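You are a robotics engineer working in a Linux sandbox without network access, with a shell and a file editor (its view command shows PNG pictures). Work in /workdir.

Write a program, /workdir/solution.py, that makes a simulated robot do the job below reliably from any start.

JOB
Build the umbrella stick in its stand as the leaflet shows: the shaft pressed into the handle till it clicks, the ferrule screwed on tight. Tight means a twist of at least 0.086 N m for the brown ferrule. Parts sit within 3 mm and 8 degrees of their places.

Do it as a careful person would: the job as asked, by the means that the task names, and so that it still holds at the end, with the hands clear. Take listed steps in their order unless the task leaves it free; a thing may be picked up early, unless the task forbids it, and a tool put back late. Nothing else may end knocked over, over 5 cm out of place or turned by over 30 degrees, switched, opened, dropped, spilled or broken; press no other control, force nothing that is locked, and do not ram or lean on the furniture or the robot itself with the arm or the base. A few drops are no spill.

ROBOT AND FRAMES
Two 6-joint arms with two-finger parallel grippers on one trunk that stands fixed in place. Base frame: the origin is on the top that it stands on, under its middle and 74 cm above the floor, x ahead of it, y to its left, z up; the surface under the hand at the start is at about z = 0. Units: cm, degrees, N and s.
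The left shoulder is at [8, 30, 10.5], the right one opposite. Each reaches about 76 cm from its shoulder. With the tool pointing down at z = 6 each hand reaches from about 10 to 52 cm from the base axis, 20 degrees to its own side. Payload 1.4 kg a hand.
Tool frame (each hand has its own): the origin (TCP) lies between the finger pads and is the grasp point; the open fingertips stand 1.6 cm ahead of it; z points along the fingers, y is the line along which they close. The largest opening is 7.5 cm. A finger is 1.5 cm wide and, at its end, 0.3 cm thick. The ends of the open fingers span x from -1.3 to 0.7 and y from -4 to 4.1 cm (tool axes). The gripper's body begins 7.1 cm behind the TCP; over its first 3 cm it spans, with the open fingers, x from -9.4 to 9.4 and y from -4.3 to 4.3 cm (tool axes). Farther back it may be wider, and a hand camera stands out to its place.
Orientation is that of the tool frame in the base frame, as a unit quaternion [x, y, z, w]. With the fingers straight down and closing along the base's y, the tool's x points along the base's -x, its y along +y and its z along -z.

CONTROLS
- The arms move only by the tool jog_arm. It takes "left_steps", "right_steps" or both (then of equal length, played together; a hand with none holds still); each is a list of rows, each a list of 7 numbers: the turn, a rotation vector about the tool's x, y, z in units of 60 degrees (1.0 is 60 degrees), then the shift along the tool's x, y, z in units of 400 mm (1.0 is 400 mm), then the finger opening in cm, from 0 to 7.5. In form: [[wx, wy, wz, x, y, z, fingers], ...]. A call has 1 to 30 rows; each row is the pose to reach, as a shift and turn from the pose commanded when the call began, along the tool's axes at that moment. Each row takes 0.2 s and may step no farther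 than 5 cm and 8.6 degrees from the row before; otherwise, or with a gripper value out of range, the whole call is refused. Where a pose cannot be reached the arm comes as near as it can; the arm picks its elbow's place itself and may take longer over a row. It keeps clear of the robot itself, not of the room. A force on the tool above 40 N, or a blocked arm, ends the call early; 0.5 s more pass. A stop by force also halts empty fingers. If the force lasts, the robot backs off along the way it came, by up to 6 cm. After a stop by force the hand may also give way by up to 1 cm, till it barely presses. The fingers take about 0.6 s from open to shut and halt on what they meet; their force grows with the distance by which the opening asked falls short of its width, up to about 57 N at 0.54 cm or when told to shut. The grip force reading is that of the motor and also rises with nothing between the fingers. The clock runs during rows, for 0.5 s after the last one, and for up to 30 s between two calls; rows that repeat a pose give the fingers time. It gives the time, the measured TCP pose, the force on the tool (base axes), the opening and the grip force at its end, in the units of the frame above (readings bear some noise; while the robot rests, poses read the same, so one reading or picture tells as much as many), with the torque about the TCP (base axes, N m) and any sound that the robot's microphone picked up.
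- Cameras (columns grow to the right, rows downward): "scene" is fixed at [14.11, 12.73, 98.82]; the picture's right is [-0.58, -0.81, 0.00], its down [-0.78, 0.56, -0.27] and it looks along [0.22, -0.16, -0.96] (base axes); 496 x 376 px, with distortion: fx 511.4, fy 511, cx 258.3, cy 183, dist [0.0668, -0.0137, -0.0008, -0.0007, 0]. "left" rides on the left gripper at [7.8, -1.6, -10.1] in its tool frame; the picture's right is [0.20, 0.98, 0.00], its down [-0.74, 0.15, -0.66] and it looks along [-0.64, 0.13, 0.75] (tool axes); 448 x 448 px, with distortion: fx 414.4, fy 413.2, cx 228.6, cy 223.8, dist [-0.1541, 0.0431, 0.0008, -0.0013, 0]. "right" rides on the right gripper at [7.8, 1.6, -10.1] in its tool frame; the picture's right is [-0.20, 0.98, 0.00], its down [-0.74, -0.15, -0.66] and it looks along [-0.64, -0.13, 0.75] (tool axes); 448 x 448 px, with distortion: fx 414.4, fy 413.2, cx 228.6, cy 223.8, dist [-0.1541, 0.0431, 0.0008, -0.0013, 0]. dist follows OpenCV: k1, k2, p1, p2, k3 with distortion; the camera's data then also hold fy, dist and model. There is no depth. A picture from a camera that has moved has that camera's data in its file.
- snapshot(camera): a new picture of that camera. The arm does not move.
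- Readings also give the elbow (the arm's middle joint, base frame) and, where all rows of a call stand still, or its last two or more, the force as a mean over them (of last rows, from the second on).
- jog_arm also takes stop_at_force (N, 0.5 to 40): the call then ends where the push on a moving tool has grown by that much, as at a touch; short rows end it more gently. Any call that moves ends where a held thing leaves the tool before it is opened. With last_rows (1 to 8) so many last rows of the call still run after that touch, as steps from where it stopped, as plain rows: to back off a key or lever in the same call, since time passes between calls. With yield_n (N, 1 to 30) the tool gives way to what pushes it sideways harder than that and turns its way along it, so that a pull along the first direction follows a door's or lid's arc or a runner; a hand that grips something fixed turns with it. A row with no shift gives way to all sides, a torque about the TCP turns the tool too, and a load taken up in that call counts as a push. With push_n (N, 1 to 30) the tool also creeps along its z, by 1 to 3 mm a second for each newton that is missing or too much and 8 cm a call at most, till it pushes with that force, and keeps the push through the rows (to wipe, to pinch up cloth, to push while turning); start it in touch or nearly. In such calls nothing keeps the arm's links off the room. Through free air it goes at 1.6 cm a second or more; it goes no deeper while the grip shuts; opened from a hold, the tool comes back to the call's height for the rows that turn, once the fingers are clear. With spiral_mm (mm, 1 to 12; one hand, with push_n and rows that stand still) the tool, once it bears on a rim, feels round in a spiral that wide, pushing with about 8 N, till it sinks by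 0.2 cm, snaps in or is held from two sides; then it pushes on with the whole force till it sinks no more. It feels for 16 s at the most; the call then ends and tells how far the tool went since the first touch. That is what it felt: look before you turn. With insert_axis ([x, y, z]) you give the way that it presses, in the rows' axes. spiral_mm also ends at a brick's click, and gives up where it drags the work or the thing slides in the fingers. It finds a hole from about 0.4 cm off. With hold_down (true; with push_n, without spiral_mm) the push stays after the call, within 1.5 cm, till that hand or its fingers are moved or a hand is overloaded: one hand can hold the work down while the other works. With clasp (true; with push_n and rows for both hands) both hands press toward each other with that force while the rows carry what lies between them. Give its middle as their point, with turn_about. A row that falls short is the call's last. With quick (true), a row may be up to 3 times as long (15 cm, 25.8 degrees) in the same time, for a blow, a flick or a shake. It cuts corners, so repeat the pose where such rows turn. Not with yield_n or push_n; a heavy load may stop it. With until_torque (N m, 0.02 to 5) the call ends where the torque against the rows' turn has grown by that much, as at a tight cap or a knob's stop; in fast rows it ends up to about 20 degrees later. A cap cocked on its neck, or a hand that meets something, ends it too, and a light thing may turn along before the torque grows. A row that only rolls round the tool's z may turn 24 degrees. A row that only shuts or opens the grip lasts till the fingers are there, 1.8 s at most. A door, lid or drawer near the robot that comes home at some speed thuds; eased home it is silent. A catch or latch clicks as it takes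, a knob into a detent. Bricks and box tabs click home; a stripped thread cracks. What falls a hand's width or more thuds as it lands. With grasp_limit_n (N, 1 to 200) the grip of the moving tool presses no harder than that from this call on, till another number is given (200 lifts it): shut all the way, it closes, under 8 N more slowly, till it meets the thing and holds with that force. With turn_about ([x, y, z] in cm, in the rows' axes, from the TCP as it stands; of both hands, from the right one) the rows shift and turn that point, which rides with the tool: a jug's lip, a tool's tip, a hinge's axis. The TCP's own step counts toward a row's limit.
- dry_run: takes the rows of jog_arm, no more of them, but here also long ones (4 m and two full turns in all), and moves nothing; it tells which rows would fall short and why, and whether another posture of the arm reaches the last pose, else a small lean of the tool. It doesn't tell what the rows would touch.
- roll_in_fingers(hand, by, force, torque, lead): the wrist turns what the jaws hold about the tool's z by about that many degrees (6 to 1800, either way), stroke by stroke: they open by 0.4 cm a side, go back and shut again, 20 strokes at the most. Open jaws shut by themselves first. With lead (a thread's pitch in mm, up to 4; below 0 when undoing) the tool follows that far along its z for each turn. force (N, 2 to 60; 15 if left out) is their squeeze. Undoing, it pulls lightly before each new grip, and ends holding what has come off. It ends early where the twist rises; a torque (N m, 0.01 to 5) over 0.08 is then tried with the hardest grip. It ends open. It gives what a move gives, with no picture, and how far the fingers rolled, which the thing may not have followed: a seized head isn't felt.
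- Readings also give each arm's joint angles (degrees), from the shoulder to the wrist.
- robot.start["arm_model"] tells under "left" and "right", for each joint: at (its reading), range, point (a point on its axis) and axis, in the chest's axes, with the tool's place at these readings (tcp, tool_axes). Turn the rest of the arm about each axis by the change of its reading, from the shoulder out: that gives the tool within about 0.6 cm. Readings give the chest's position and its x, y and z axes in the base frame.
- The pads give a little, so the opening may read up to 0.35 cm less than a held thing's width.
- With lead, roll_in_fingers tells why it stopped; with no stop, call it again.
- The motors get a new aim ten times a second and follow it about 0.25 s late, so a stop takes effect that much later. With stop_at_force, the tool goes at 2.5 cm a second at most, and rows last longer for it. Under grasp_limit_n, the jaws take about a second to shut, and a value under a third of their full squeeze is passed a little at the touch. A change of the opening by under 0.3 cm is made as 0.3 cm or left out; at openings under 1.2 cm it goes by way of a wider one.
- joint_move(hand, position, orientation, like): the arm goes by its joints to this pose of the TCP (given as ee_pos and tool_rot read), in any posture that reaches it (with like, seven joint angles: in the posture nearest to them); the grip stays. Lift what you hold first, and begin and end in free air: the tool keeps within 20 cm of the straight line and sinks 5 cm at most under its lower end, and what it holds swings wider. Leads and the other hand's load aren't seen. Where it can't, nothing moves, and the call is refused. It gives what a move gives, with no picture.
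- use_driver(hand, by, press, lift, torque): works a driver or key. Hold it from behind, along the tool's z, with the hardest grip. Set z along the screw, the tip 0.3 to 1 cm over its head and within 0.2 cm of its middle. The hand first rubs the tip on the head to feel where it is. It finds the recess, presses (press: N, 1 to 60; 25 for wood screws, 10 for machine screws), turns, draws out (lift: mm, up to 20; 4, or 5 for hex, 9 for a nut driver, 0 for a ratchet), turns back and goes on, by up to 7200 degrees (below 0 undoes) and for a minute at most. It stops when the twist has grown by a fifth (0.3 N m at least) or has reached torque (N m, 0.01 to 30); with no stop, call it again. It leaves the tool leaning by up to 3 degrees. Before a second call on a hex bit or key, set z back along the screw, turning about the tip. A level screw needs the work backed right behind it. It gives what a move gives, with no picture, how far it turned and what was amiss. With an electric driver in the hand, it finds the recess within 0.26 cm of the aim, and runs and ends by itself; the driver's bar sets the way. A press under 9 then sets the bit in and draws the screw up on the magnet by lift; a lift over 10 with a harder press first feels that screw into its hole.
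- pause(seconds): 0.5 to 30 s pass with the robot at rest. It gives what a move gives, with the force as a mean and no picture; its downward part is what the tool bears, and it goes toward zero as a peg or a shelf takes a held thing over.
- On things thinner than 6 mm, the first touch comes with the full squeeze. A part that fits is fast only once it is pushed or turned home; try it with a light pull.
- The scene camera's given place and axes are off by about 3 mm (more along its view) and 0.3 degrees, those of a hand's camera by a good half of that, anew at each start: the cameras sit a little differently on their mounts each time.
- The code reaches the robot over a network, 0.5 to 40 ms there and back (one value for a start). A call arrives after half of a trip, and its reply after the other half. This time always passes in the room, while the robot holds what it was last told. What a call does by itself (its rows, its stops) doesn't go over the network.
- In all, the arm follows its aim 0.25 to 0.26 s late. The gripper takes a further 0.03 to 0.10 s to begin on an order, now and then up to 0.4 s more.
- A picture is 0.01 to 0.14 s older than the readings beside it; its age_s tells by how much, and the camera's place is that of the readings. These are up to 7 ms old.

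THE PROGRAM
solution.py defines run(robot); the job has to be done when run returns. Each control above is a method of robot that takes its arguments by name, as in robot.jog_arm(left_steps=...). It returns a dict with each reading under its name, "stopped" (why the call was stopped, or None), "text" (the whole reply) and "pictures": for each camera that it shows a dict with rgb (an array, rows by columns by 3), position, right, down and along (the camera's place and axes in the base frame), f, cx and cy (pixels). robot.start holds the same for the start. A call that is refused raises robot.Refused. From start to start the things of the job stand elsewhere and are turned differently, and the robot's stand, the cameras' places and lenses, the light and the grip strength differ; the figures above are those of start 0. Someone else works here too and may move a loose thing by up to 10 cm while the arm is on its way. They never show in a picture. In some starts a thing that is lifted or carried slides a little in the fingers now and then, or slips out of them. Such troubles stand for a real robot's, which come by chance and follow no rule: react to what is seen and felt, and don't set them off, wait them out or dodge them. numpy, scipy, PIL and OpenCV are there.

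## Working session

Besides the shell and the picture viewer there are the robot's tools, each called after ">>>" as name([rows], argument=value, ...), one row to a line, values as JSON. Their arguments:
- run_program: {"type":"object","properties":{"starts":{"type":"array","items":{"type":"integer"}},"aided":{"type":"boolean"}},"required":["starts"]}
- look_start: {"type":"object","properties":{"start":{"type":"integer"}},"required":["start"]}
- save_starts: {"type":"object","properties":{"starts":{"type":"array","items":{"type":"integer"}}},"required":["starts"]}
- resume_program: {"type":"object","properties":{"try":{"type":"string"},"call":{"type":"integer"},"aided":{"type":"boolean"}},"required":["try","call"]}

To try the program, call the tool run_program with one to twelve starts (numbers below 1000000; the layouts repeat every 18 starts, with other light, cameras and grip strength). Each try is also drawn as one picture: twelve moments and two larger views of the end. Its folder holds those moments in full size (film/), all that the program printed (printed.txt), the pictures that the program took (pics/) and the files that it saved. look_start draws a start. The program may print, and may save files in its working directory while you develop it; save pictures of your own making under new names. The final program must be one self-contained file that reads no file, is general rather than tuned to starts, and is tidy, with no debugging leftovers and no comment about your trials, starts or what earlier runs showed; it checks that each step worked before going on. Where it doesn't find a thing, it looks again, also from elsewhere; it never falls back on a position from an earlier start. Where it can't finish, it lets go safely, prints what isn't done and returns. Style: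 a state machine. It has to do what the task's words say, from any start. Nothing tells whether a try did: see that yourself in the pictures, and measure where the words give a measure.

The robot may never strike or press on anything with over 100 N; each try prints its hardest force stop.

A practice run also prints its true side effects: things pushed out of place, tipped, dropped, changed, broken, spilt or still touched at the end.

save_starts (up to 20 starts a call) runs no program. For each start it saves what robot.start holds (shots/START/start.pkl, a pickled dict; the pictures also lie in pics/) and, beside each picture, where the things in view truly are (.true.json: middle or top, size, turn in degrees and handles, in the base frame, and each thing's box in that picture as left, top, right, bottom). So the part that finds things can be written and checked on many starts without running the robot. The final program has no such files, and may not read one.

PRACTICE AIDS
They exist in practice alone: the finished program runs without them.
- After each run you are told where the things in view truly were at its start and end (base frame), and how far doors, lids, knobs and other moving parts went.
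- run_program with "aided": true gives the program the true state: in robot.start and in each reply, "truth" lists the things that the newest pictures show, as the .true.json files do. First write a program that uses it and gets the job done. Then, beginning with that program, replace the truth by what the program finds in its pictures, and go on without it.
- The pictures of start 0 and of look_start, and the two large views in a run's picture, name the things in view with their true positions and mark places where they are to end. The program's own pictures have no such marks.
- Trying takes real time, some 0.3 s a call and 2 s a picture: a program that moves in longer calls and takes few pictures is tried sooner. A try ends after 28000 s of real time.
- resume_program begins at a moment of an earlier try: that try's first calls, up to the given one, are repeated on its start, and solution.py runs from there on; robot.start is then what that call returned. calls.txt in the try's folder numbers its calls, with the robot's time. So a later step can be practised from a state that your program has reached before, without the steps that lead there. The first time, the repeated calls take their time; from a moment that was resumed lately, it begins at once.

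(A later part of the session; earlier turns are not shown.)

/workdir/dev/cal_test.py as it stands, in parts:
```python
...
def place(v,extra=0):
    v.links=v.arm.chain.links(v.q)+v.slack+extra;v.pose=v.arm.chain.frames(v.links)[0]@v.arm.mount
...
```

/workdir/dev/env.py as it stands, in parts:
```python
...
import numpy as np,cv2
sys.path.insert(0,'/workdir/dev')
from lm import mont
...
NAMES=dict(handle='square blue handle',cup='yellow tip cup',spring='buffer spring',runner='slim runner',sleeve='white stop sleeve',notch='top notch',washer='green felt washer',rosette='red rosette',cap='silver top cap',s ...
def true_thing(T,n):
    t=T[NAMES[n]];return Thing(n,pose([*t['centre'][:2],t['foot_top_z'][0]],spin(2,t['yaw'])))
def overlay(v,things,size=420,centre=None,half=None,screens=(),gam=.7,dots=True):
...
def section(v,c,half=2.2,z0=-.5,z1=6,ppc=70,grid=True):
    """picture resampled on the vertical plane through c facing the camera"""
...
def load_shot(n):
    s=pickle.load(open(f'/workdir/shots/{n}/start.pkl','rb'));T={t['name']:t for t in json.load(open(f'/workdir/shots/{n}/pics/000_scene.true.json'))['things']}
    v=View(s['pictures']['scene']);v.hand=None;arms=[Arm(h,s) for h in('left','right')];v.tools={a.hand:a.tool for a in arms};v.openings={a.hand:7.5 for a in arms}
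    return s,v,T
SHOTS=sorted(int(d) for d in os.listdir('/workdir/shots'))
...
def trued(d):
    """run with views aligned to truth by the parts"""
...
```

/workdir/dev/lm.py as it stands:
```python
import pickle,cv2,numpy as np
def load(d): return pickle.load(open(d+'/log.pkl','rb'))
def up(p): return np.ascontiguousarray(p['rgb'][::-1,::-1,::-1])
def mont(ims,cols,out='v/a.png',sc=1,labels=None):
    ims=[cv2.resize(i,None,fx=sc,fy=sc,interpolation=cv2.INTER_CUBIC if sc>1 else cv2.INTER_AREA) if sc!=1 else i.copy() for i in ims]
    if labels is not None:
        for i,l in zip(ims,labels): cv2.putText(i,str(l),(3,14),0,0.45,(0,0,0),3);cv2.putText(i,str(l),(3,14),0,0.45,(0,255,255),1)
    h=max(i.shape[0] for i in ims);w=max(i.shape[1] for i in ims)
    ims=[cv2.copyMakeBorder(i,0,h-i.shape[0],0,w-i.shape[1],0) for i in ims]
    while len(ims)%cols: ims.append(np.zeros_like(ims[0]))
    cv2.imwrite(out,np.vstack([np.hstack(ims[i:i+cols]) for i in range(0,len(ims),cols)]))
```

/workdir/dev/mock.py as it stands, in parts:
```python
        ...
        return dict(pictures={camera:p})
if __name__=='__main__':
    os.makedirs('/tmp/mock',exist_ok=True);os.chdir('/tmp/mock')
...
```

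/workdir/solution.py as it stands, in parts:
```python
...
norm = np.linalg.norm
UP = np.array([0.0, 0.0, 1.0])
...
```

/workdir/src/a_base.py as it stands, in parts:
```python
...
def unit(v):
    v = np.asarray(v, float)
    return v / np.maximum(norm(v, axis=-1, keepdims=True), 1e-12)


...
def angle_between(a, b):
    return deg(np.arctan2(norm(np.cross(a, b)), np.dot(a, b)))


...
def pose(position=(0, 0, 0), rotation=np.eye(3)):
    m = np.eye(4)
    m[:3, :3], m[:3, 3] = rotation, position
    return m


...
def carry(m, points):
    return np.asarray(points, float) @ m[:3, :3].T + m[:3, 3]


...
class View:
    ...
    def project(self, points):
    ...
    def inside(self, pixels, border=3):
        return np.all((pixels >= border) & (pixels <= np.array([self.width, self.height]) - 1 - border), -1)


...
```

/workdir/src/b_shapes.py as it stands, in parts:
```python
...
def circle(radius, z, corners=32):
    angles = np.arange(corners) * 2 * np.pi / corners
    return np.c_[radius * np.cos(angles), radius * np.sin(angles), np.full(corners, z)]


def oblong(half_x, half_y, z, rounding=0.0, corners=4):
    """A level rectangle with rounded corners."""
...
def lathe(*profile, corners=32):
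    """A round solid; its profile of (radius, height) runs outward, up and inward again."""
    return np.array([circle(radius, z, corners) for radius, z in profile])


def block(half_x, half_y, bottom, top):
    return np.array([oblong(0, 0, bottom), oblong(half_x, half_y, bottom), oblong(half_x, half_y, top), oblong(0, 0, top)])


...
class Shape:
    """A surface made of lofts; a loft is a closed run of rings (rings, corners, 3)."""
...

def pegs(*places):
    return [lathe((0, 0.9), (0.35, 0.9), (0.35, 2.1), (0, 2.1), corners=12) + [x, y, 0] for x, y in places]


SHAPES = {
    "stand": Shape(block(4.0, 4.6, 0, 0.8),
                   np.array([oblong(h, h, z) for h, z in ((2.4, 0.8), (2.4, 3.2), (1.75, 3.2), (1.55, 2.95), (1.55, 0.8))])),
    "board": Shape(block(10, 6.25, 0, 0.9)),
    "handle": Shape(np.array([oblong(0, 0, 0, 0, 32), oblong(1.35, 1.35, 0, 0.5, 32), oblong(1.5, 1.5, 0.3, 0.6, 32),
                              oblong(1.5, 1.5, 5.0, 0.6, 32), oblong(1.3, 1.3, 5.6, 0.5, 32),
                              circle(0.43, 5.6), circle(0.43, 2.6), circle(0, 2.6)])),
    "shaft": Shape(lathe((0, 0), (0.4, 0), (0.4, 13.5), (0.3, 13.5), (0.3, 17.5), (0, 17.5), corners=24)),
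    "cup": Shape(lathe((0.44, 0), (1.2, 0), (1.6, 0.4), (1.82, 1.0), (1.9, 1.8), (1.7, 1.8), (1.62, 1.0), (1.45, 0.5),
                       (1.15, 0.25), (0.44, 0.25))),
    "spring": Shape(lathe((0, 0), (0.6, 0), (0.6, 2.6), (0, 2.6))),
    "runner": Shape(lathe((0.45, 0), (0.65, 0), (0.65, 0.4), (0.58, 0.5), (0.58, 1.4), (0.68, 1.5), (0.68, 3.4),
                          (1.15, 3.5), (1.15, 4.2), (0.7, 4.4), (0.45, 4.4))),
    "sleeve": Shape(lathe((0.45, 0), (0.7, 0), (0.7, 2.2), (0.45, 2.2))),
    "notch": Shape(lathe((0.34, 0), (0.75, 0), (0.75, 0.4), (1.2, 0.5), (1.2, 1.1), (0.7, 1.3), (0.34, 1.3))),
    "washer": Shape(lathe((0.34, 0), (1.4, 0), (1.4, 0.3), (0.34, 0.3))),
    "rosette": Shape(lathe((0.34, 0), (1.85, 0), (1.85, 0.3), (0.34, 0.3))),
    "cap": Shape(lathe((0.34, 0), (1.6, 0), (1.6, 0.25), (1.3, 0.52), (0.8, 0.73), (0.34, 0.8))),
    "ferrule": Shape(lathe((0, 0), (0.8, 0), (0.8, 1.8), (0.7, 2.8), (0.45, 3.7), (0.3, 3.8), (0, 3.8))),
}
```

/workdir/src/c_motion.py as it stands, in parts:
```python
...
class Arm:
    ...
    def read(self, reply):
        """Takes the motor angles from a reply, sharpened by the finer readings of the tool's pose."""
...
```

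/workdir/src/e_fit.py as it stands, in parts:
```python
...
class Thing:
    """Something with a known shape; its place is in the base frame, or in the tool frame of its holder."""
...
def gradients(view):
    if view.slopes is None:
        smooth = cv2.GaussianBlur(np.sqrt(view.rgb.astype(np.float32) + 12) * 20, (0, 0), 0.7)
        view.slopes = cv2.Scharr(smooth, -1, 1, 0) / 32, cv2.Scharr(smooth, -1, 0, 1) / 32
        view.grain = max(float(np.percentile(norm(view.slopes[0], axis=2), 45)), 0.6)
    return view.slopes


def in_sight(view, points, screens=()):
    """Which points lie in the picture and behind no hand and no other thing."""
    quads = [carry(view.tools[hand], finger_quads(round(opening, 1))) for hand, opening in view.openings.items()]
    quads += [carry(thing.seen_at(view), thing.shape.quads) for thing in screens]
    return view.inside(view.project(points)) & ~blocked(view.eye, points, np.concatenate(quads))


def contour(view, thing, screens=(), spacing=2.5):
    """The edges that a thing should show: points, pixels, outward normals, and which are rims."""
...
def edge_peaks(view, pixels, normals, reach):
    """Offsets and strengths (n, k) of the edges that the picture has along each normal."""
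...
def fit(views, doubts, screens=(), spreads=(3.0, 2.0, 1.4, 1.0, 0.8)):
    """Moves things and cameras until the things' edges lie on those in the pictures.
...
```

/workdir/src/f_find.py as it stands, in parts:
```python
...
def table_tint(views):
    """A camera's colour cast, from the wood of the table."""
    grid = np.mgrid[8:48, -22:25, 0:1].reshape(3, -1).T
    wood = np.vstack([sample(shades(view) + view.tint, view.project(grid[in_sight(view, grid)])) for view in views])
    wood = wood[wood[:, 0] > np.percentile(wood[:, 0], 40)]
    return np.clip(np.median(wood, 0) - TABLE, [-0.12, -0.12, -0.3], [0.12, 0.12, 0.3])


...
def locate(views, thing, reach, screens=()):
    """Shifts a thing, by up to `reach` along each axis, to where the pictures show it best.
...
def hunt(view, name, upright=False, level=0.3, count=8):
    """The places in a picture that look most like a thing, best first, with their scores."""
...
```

View /workdir/v/a.png

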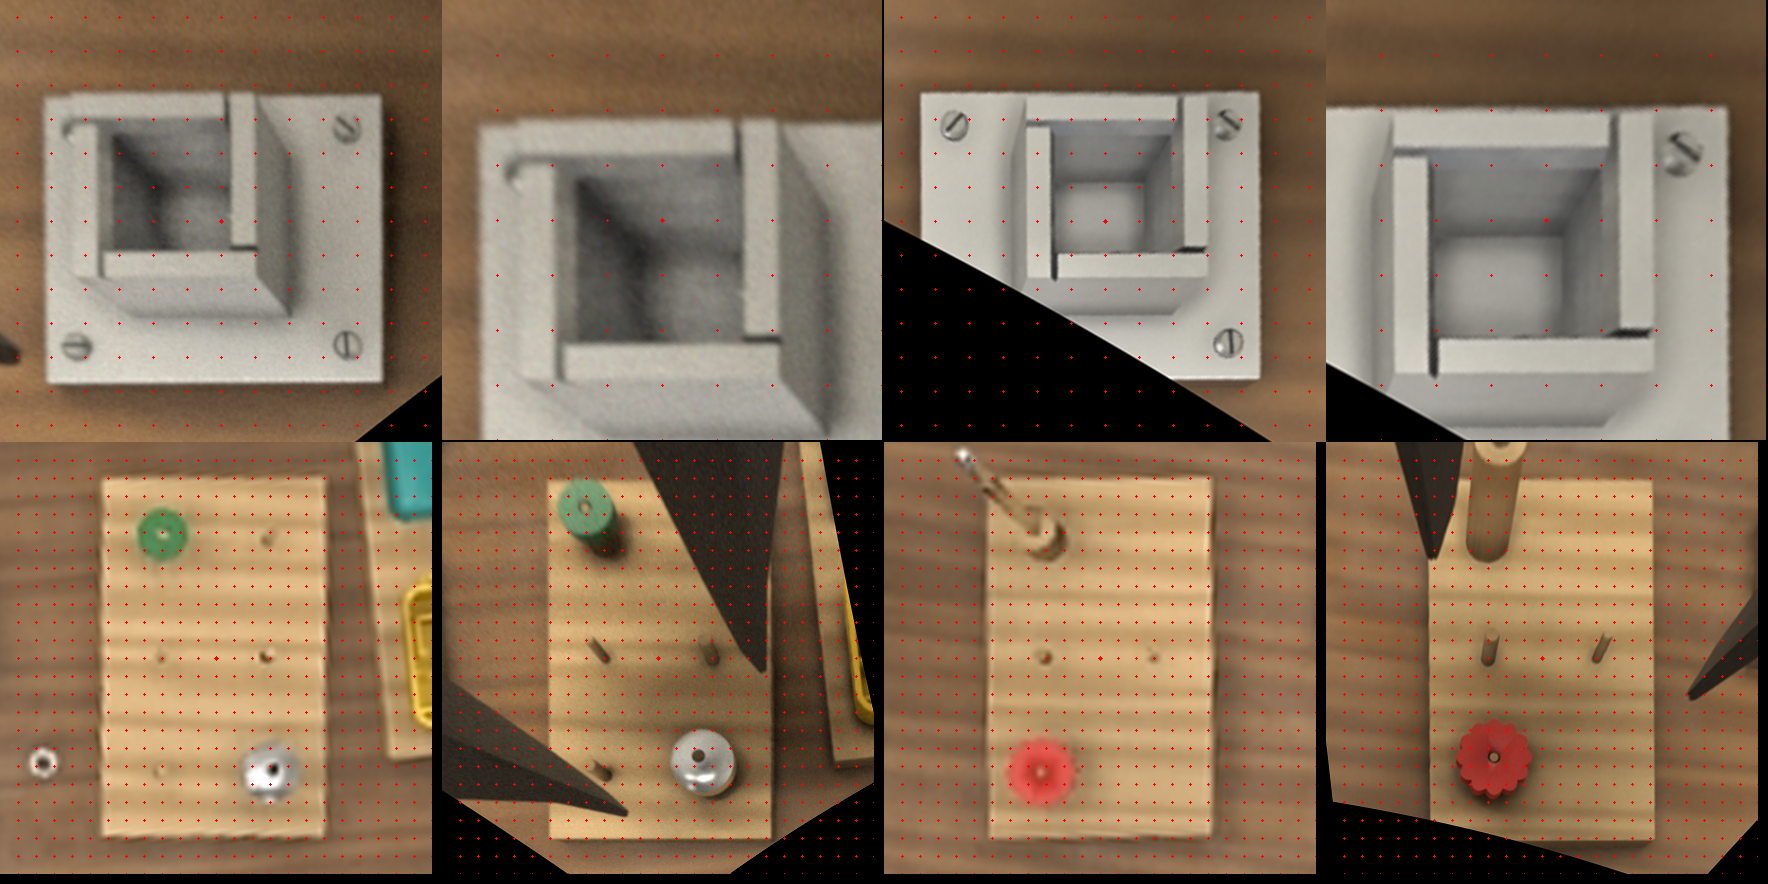

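```bash
cd /workdir; cat > dev/tune_shape.py <<'E'
import sys;sys.path.insert(0,'/workdir/dev')
from env import *
def cost(sets,name):
    tot=0;n=0
    for t,W in sets:
        t.shape=SHAPES[name]
        for v in W:
            P,px,nr,rim=contour(v,t,spacing=1.5)
            if len(P)<6: continue
            o,st=edge_peaks(v,px,nr,4);tot+=np.max(st*np.exp(-.5*(o/1.0)**2),1).sum();n+=len(P)
    return tot/n
def tune(name,build,p,sets,doubt=[.5,.5,.5,.3,.3,3],steps=(.1,.05,.025)):
    p=np.array(p,float)
    for st in steps:
        for rep in range(2):
            SHAPES[name]=build(*p)
            for t,W in sets: t.shape=SHAPES[name];fit(W,{t:doubt,**{v:[.06]*3+[.1]*3 for v in W}})
            c=cost(sets,name)
            for i in range(len(p)):
                for sg in (1,-1,2,-2):
                    q=p.copy();q[i]+=sg*st;SHAPES[name]=build(*q);c2=cost(sets,name)
                    if c2>c+1e-3: p,c=q,c2
    SHAPES[name]=build(*p);print(name,p.round(3).tolist(),round(cost(sets,name),3),[t.place[:3,3] for t,_ in sets])
B=dict(
stand=(lambda a,b,h,o,z,i1,i2,z2:Shape(block(a,b,0,h),np.array([oblong(k,k,z) for k,z in ((o,h),(o,z),(i1,z),(i2,z2),(i2,h))])),[4.2,5,.8,2.32,3.3,1.7,1.55,2.9]),
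handle=(lambda a,r,z1,b,z2,c,h:Shape(np.array([oblong(0,0,0,0,32),oblong(a,a,0,r*a/1.5,32),oblong(1.5,1.5,z1,r,32),oblong(1.5,1.5,z2,r,32),oblong(c,c,5.6,b,32),circle(h,5.6),circle(h,2.6),circle(0,2.6)])),[1.3,.6,.4,.5,5,1.3,.43]),
cup=(lambda h,a,b,c,i,j,f:Shape(lathe((h,0),(a,0),(b,.4),(c,1),(1.9,1.8),(i,1.8),(c-.2,1),(j,f),(h,f))),[.44,1.2,1.65,1.85,1.7,1.25,.25]),
runner=(lambda h,a,z1,b,z2,c,z3,d,z4,e:Shape(lathe((h,0),(a,0),(a,z1),(b,z1+.1),(b,z2),(c,z2+.1),(c,z3),(d,z3+.1),(d,z4),(e,4.4),(h,4.4))),[.45,.65,.4,.58,1.4,.68,3.4,1.13,4.2,.7]),
sleeve=(lambda h,r:Shape(lathe((h,0),(r,0),(r,2.2),(h,2.2))),[.45,.7]),
notch=(lambda h,a,z1,d,z4,e:Shape(lathe((h,0),(a,0),(a,z1),(d,z1+.1),(d,z4),(e,1.3),(h,1.3))),[.34,.75,.4,1.18,1.1,.7]),
washer=(lambda h,r,t:Shape(lathe((h,0),(r,0),(r,t),(h,t))),[.34,1.4,.3]),
rosette=(lambda h,r,t:Shape(lathe((h,0),(r,0),(r,t),(h,t))),[.34,1.85,.3]),
cap=(lambda h,a,z1,z2,z3:Shape(lathe((h,0),(a,0),(1.6,z1),(1.3,z2),(.8,z3),(h,.8))),[.34,1.58,.25,.52,.73]),
ferrule=(lambda a,b,c,d,e:Shape(lathe((0,0),(a,0),(.8,.5),(b,1.8),(c,2.8),(d,3.6),(e,3.8),(0,3.8))),[.78,.8,.7,.48,.33]),
spring=(lambda r:Shape(lathe((0,0),(r,0),(r,2.6),(0,2.6))),[.6]),
)
if __name__=='__main__':
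    R=[trued(d) for d in('009_start1','009_start2')];ims=[]
    for name in B:
        sets=[]
        for k,(s,V,T,arms,M) in enumerate(R):
            t=Thing('stand',pose([(34.9,4.4,0),(34.9,4.3,0)][k])) if name=='stand' else true_thing(T,name)
            W=[v for v in V if v.hand and norm(v.eye-t.place[:3,3])<(27 if name=='stand' else 24) and not(name=='notch' and k==0 and v.index>30)]
            sc,W=locate(W,t,(.4,.4,.2));sets.append((t,W))
        sets=[x for x in sets if x[1]]
        tune(name,*B[name],sets)
        for t,W in sets[:1]+sets[-1:]:
            W=sorted(W,key=lambda v:norm(v.eye-t.place[:3,3]));ims.append(overlay(W[0],[t],310))
    mont(ims,6,'v/a.png')
E
sed -i 's/block(4.0, 4.6, 0, 0.8)/block(4.2, 5.0, 0, 0.8)/' src/b_shapes.py; time python3 dev/tune_shape.py
```

```text
stand [4.225, 5.0, 0.825, 2.345, 3.3, 1.725, 1.55, 3.0] 0.624 [array([34.96,  4.48, -0.12]), array([35.06,  4.6 , -0.19])]
handle [1.3, 0.75, 0.4, 0.725, 5.0, 1.35, 0.405] 0.657 [array([47.11, -0.38, -0.23]), array([43.55, 13.54, -0.21])]
cup [0.415, 1.3, 1.65, 1.925, 1.675, 1.2, 0.275] 0.777 [array([49.14,  9.73, -0.05]), array([46.72,  2.21, -0.04])]
runner [0.45, 0.675, 0.15, 0.63, 1.425, 0.68, 3.375, 1.13, 4.2, 0.425] 0.585 [array([47.87, -8.26, -0.38]), array([ 22.21, -11.64,  -0.44])]
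sleeve [0.45, 0.7] 0.739 [array([25.75, -3.23, -0.11]), array([ 50.21, -20.13,  -0.14])]
notch [0.29, 0.725, 0.375, 1.18, 1.15, 0.6] 0.568 [array([25.27,  1.95, -0.33]), array([20.51, 15.64,  0.39])]
washer [0.34, 1.4, 0.3] 0.681 [array([ 37.52, -11.02,   1.76]), array([41.54, -7.59,  1.83])]
rosette [0.34, 1.85, 0.3] 0.455 [array([21.73, 23.84,  2.32]), array([20.66, 22.21,  2.08])]
cap [0.315, 1.63, 0.3, 0.62, 0.78] 0.714 [array([ 23.85, -15.75,   1.88]), array([ 28.58, -13.58,   1.9 ])]
ferrule [0.78, 0.8, 0.65, 0.505, 0.405] 0.615 [array([ 46.35, -14.1 ,  -0.22]), array([21.8 ,  4.41, -0.12])]
spring [0.6] 0.729 [array([44.17,  7.66, -0.39]), array([46.46,  8.12, -0.48])]
real	1m1.147s
user	1m3.537s
sys	0m2.442s
```

View /workdir/v/a.png

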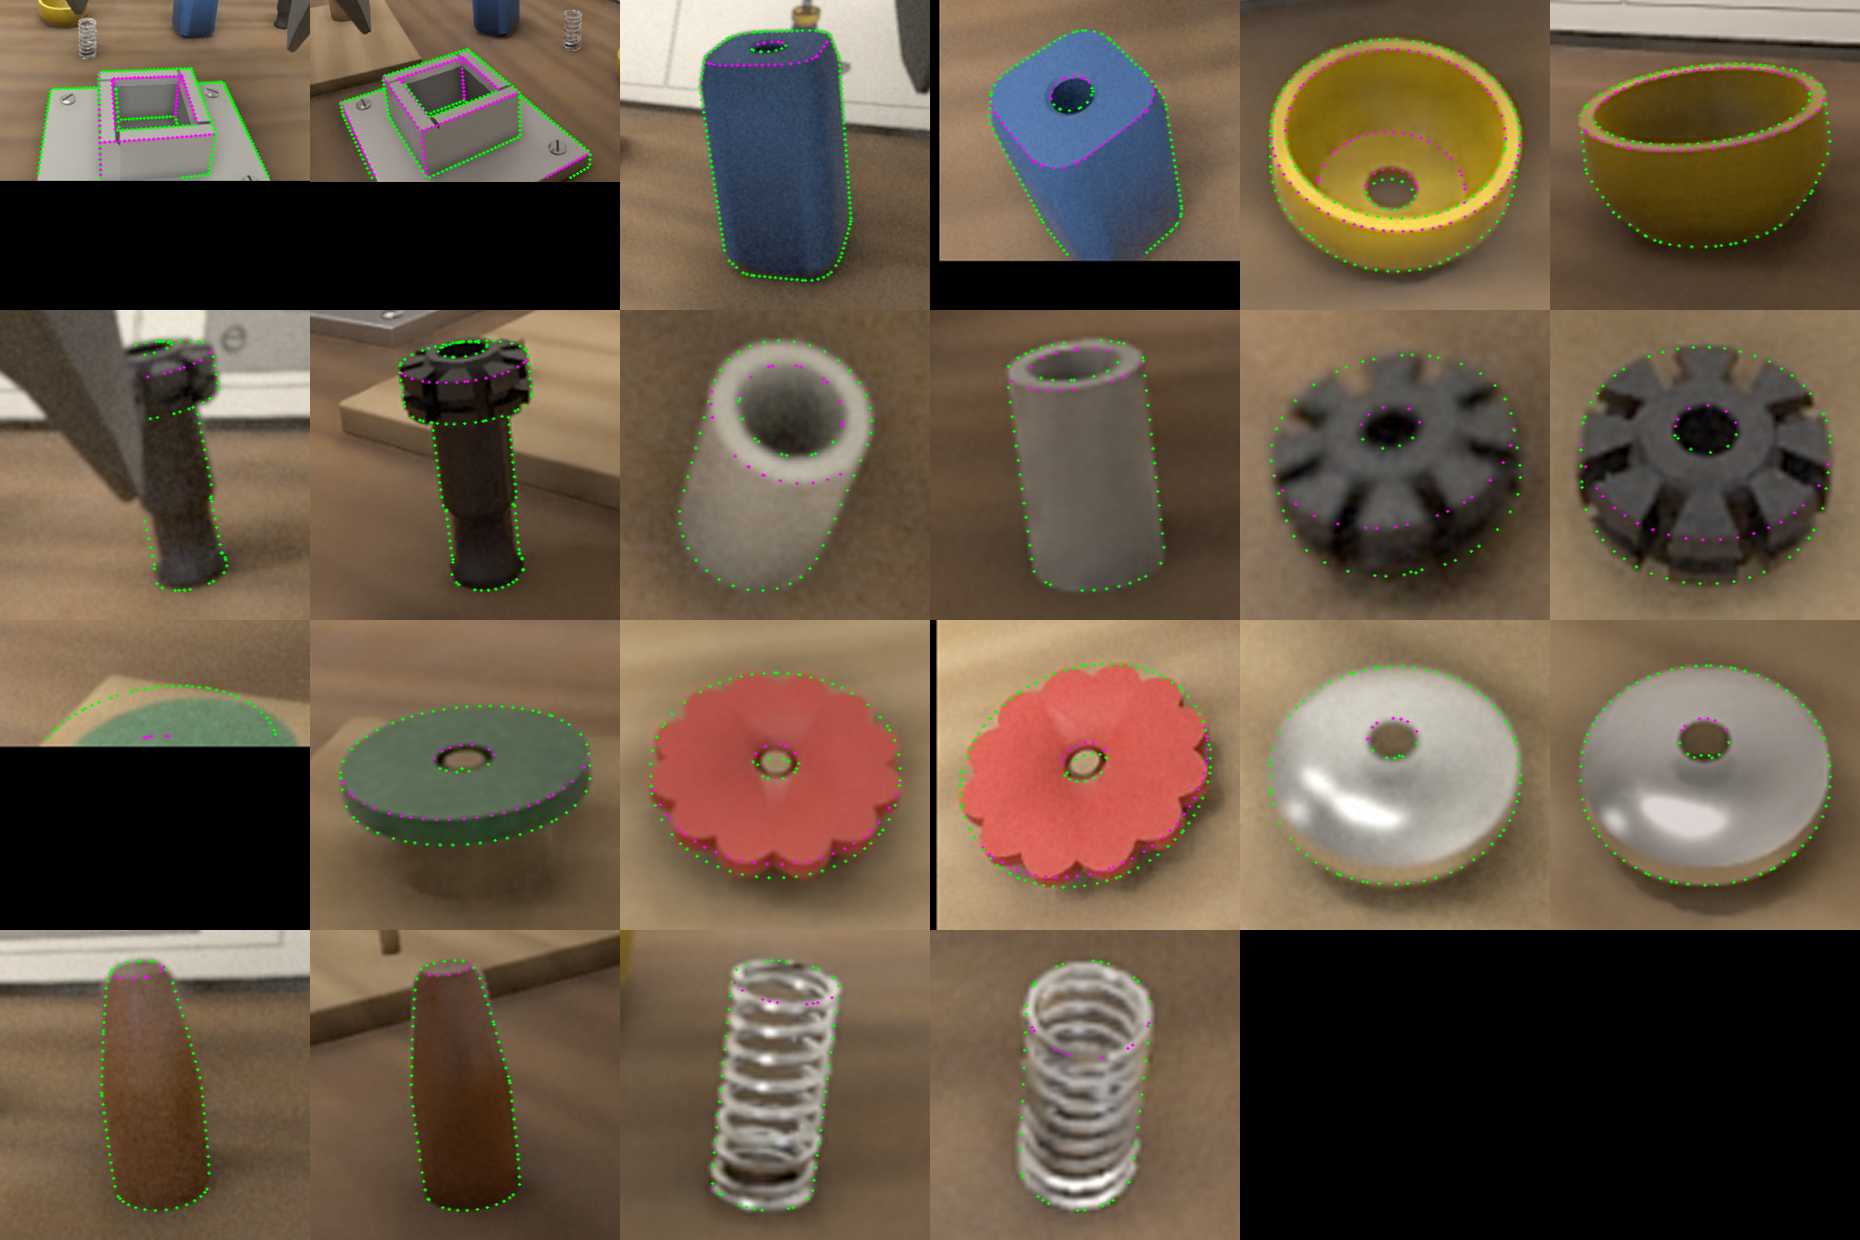

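```bash
cd /workdir; python3 - <<'E'
s=open('src/b_shapes.py').read()
a=s.index("def pegs(")
s=s[:a]+'''SHAPES = {
    "stand": Shape(block(4.2, 5.0, 0, 0.8),
                   np.array([oblong(h, h, z) for h, z in ((2.34, 0.8), (2.34, 3.25), (1.73, 3.25), (1.55, 2.95), (1.55, 0.8))])),
    "board": Shape(block(10, 6.25, 0, 0.9)),
    "handle": Shape(np.array([oblong(0, 0, 0, 0, 32), oblong(1.3, 1.3, 0, 0.65, 32), oblong(1.5, 1.5, 0.4, 0.75, 32),
                              oblong(1.5, 1.5, 5.0, 0.75, 32), oblong(1.35, 1.35, 5.6, 0.7, 32),
                              circle(0.42, 5.6), circle(0.42, 2.6), circle(0, 2.6)])),
    "shaft": Shape(lathe((0, 0), (0.4, 0), (0.4, 13.5), (0.3, 13.5), (0.3, 17.5), (0, 17.5), corners=24)),
    "cup": Shape(lathe((0.43, 0), (1.3, 0), (1.65, 0.4), (1.9, 1.0), (1.9, 1.8), (1.68, 1.8), (1.68, 1.0), (1.2, 0.27),
                       (0.43, 0.27))),
    "spring": Shape(lathe((0, 0), (0.6, 0), (0.6, 2.6), (0, 2.6))),
    "runner": Shape(lathe((0.44, 0), (0.68, 0), (0.68, 0.2), (0.61, 0.4), (0.61, 1.4), (0.69, 1.55), (0.69, 3.4),
                          (1.13, 3.5), (1.13, 4.2), (0.44, 4.4))),
    "sleeve": Shape(lathe((0.44, 0), (0.7, 0), (0.7, 2.2), (0.44, 2.2))),
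    "notch": Shape(lathe((0.32, 0), (0.73, 0), (0.73, 0.38), (1.18, 0.48), (1.18, 1.15), (0.6, 1.3), (0.32, 1.3))),
    "washer": Shape(lathe((0.33, 0), (1.4, 0), (1.4, 0.3), (0.33, 0.3))),
    "rosette": Shape(lathe((0.33, 0), (1.86, 0), (1.86, 0.3), (0.33, 0.3))),
    "cap": Shape(lathe((0.32, 0), (1.6, 0), (1.6, 0.3), (1.3, 0.6), (0.8, 0.77), (0.32, 0.8))),
    "ferrule": Shape(lathe((0, 0), (0.78, 0), (0.8, 0.5), (0.8, 1.8), (0.66, 2.8), (0.5, 3.6), (0.4, 3.8), (0, 3.8))),
}
'''
open('src/b_shapes.py','w').write(s)
s=open('src/e_fit.py').read()
s=s.replace('''        smooth = cv2.GaussianBlur(np.sqrt(view.rgb.astype(np.float32) + 12) * 20, (0, 0), 0.7)
        view.slopes = cv2.Scharr(smooth, -1, 1, 0) / 32, cv2.Scharr(smooth, -1, 0, 1) / 32
''','''        smooth = cv2.GaussianBlur(view.rgb.astype(np.float32), (0, 0), 0.7)
        gain = 0.32 / np.sqrt(cv2.GaussianBlur(smooth.mean(2), (0, 0), 6) + 12)[..., None]
        smooth = 128 * (smooth / 128) ** POWER / POWER  #DBG
        view.slopes = cv2.Scharr(smooth, -1, 1, 0) * gain, cv2.Scharr(smooth, -1, 0, 1) * gain
''')
open('src/e_fit.py','w').write(s)
E
cat > /tmp/a.py <<'E'
import sys;sys.path.insert(0,'/workdir/dev')
import env
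from env import *
env.POWER=1
R=[trued(d) for d in('009_start1','009_start2')]
for env.POWER in (.6,1,1.5,2.2):
    for s,V,T,arms,M in R:
        for v in V: v.slopes=None
    o=[]
    for name in ('handle','cup','runner','sleeve','washer','cap','ferrule','spring','rosette'):
        e=[]
        for s,V,T,arms,M in R:
            for v in V:
                t=true_thing(T,name);p0=t.place[:3,3].copy()
                if v.hand and norm(v.eye-p0)<24 and in_sight(v,carry(t.place,t.shape.points[::7])).mean()>.95:
                    fit([v],{t:[2,2,2,.3,.3,1]},spreads=(3,2,1.4,1,1,1));e.append((t.place[:3,3]-p0)@unit(p0-v.eye))
        o.append(f'{name} {np.median(e):.2f}±{np.std(e):.2f}')
    print(env.POWER,*o)
env.POWER=1;ims=[]
for s,V,T,arms,M in R:
    for v in V:
        v.slopes=None
        if v.tag=='short shaft':
            t=true_thing(T,'shaft');c=t.place[:3,3]
            ims+=[section(v,c,1.2,z,z+6.5,90) for z in (12.5,) if v.inside(v.project(c+[0,0,16]))]+[section(v,c,1.6,0,6.5,90)]*int(v.inside(v.project(c+[0,0,2])))
mont(ims,6,'v/a.png')
E
python3 /tmp/a.py
```

```text
0.6 handle 0.45±0.08 cup 0.08±0.24 runner 0.76±0.33 sleeve 0.22±0.07 washer 0.09±0.09 cap -0.08±0.03 ferrule 0.15±0.13 spring 0.94±0.17 rosette -0.23±0.04
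1 handle 0.38±0.10 cup 0.06±0.15 runner 0.66±0.17 sleeve 0.25±0.06 washer 0.07±0.09 cap -0.02±0.04 ferrule 0.10±0.13 spring 1.10±1.12 rosette -0.23±0.05
1.5 handle 0.39±0.13 cup 0.06±0.10 runner 0.53±0.14 sleeve 0.29±0.06 washer 0.04±0.08 cap 0.04±0.05 ferrule 0.04±0.12 spring 1.14±1.11 rosette -0.18±0.06
2.2 handle 0.34±0.05 cup 0.04±0.08 runner 0.36±0.11 sleeve 0.41±0.08 washer -0.01±0.08 cap 0.10±0.06 ferrule 0.01±0.11 spring 1.87±0.99 rosette -0.04±0.29
```

View /workdir/v/a.png

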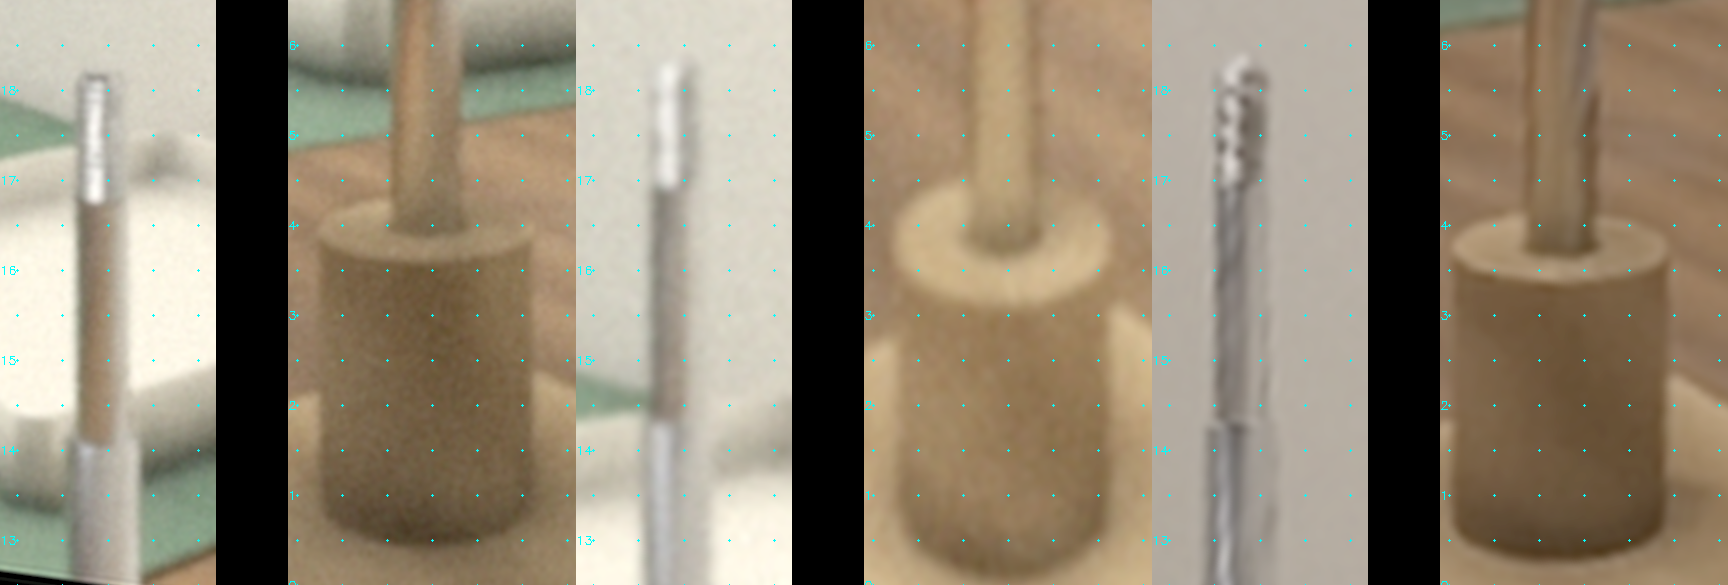

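```bash
cd /workdir; python3 - <<'E'
s=open('src/e_fit.py').read()
s=s.replace('''        smooth = cv2.GaussianBlur(view.rgb.astype(np.float32), (0, 0), 0.7)
        gain = 0.32 / np.sqrt(cv2.GaussianBlur(smooth.mean(2), (0, 0), 6) + 12)[..., None]
        smooth = 128 * (smooth / 128) ** POWER / POWER  #DBG
''','''        smooth = cv2.GaussianBlur((view.rgb / np.float32(128)) ** 1.4, (0, 0), 0.7)
        gain = 2.5 / (cv2.GaussianBlur(smooth.mean(2), (0, 0), 6)[..., None] + 0.04) ** 0.6
''')
open('src/e_fit.py','w').write(s)
s=open('src/b_shapes.py').read()
s=s.replace('(0.4, 0), (0.4, 13.5), (0.3, 13.5), (0.3, 17.5)','(0.385, 0), (0.385, 13.4), (0.29, 13.4), (0.29, 17.5)')
s=s.replace('(0.44, 0), (0.7, 0), (0.7, 2.2)','(0.44, 0), (0.69, 0), (0.69, 2.2)')
s=s.replace('''    "handle"''','''    "holder": Shape(lathe((0, 0), (1.2, 0), (1.2, 3.0), (0, 3.0))),
    "handle"''')
open('src/b_shapes.py','w').write(s)
E
cat > /tmp/a.py <<'E'
import sys;sys.path.insert(0,'/workdir/dev')
from env import *
from multiprocessing import Pool
cv2.setNumThreads(1)
def one(n):
    s,v,T=load_shot(n);v.tint=table_tint([v]);t0=time.time();o=[]
    for k in NAMES:
        if k=='shaft' or NAMES[k] not in T: continue
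        F=hunt(v,k,level=1.9 if k in('washer','rosette','cap') else .3);c=np.array(T[NAMES[k]]['centre'])
        d=[norm((carry(t.place,t.shape.middle)-c)[:2]) for _,t in F];r=[i for i,x in enumerate(d) if x<1.5]
        tilt=round(angle_between(F[r[0]][1].place[:3,2],UP)) if r else ''
        o.append(f'{k[:4]} '+(f'#{r[0]}'*(r[0]>0)+f' {F[r[0]][0]:.2f}/{max([F[i][0] for i in range(len(F)) if d[i]>2]+[0]):.2f}'+(f' t{tilt}' if tilt else '') if r else 'MISS').replace('0.','.'))
    return n,o,round(time.time()-t0,1)
with Pool(2) as p:
    for n,o,t in p.imap(one,SHOTS): print(n,*o,t,sep='|')
E
OMP_NUM_THREADS=1 OPENBLAS_NUM_THREADS=1 python3 /tmp/a.py
```

```text
0|hand  .60/.00|cup #4 .57/.63 t45|spri MISS|runn #2 .34/.43|slee  .76/.56|notc #1 .48/.56 t45|wash  .90/.36|rose  .91/.63|cap  .73/.48|ferr  .53/.16|4.6
1|hand  .61/.00|cup  .74/.65|spri  .68/.51|runn #3 .38/.55|slee #1 .60/.61|notc #6 .23/.58 t45|wash  .85/.47|rose  .86/.67|cap  .72/.40|ferr  .56/.17|3.0
2|hand  .51/.00|cup  .78/.62 t45|spri #3 .50/.75|runn #2 .37/.58|slee  .77/.55|notc MISS|wash  .83/.41|rose  .84/.67|cap  .69/.39|ferr  .31/.14|3.4
3|hand  .64/.00|cup  .87/.71|spri  .75/.73|runn  .46/.35|slee  .81/.73|notc  .60/.56 t45|wash  .87/.38|rose  .92/.62|cap  .72/.62|ferr  .56/.11|3.8
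4|hand  .57/.02|cup  .81/.68|spri #3 .48/.72|runn  .78/.61|slee  .69/.53|notc #1 .53/.66|wash  .89/.41|rose  .88/.13|cap  .72/.47|ferr  .58/.14|3.5
5|hand  .76/.00|cup #3 .44/.57 t45|spri  .77/.49|runn #3 .43/.57|slee #1 .70/.77|notc #3 .44/.57 t45|wash  .89/.40|rose  .89/.61|cap  .80/.37|ferr  .60/.19|3.7
6|hand  .58/.00|cup  .73/.62 t45|spri #1 .59/.70|runn #3 .37/.67|slee  .65/.50|notc #3 .40/.69 t45|wash  .85/.55|rose  .92/.00|cap  .71/.47|ferr  .55/.10|3.1
7|hand  .58/.00 t90|cup  .75/.68|spri #2 .43/.77|runn #5 .31/.49|slee  .77/.43|notc MISS|wash  .82/.37|rose  .91/.64|cap  .66/.60|ferr  .62/.12|3.4
8|hand  .46/.00|cup  .68/.66 t45|spri  .73/.60|runn #5 .28/.38|slee #1 .64/.68|notc #1 .59/.60 t45|wash  .81/.36|rose  .89/.03|cap  .67/.44|ferr  .32/.11|3.8
9|hand  .64/.00|cup  .69/.65|spri #1 .54/.56|runn #6 .21/.59|slee  .71/.48|notc  .58/.54 t45|wash  .85/.48|rose  .88/.56|cap  .71/.56|ferr  .51/.15|3.7
10|hand  .53/.00|cup  .74/.70 t45|spri  .71/.68|runn #1 .41/.46|slee  .69/.62|notc #6 .25/.57 t45|wash  .82/.43|rose  .89/.70|cap  .70/.59|ferr  .58/.14|3.9
11|hand  .48/.00|cup #2 .59/.67 t45|spri #2 .45/.71|runn  .57/.56|slee  .74/.39|notc #1 .59/.65 t45|wash  .83/.49|rose  .85/.43|cap  .69/.44|ferr  .52/.12|3.7
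12|hand  .56/.01|cup  .76/.65|spri  .57/.51|runn #2 .28/.35|slee #1 .53/.53|notc  .58/.55 t45|wash  .86/.21|rose  .90/.71|cap  .75/.47|ferr  .62/.13|4.0
13|hand  .51/.00|cup  .68/.64 t45|spri  .80/.77|runn #1 .46/.47 t90|slee  .79/.76|notc  .59/.49 t45|wash  .90/.46|rose  .90/.66|cap  .70/.33|ferr  .47/.10|3.4
14|hand  .49/.00|cup #2 .55/.63 t45|spri  .74/.68|runn #6 .24/.49|slee  .71/.66|notc #1 .50/.53 t45|wash  .89/.44|rose  .91/.65|cap  .68/.44|ferr  .45/.13|3.9
15|hand  .51/.00|cup  .79/.66|spri #2 .67/.73|runn  .33/.33|slee  .75/.62|notc  .56/.54 t45|wash  .79/.42|rose  .84/.59|cap  .69/.66|ferr  .64/.08|3.6
16|hand  .47/.00|cup #2 .56/.64 t45|spri #1 .60/.70|runn  .50/.45|slee  .70/.52|notc  .62/.56 t45|wash  .86/.51|rose  .84/.60|cap  .68/.36|ferr  .64/.10|2.9
17|hand  .49/.00|cup #3 .52/.66 t45|spri  .72/.65|runn #1 .40/.42|slee  .80/.64|notc #5 .40/.53|wash  .89/.39|rose  .91/.67|cap  .69/.49|ferr  .57/.11|3.5
25|hand  .58/.00|cup  .56/.15 t45|spri #1 .48/.66|runn #2 .39/.57|slee  .67/.44|notc MISS|wash  .87/.45|rose  .84/.00|cap  .68/.51|ferr  .55/.11|3.3
31|hand  .55/.00|cup  .71/.67 t45|spri #2 .69/.76|runn  .51/.44 t90|slee  .77/.65|notc  .62/.48 t45|wash  .87/.44|rose  .89/.63|cap  .71/.48|ferr  .53/.13|3.4
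32|hand  .53/.00|cup #2 .51/.63 t45|spri #2 .62/.68|runn #4 .32/.47|slee  .69/.57|notc #1 .53/.57 t45|wash  .89/.40|rose  .89/.50|cap  .71/.49|ferr  .47/.11|3.4
43|hand  .64/.00 t90|cup  .70/.67 t45|runn #4 .36/.44|slee  .77/.40|notc MISS|wash  .86/.43|rose  .89/.70|cap  .68/.42|ferr  .52/.20|3.1
49|hand  .57/.00|cup  .75/.67|spri  .75/.75|runn  .47/.31 t90|slee  .80/.71|notc  .57/.47 t45|wash  .83/.48|rose  .88/.27|cap  .70/.63|ferr  .48/.12|3.4
50|hand  .53/.00|cup #2 .62/.65 t45|spri #1 .63/.70|runn #2 .36/.66|slee  .74/.56|notc #3 .43/.67 t45|wash  .79/.40 t45|rose  .86/.63|cap  .69/.52|ferr  .33/.14|3.4
1004|hand  .61/.02|cup  .70/.57|spri #1 .69/.71|runn #1 .24/.34|slee  .73/.72|notc #2 .47/.60 t45|rose  .94/.66|cap MISS|ferr  .61/.11|4.1
2013|hand  .53/.00|cup  .83/.65|runn  .48/.47|slee  .74/.35|notc #1 .61/.62 t45|wash  .85/.47|rose  .86/.63|cap  .68/.48|ferr  .55/.10|2.4
```

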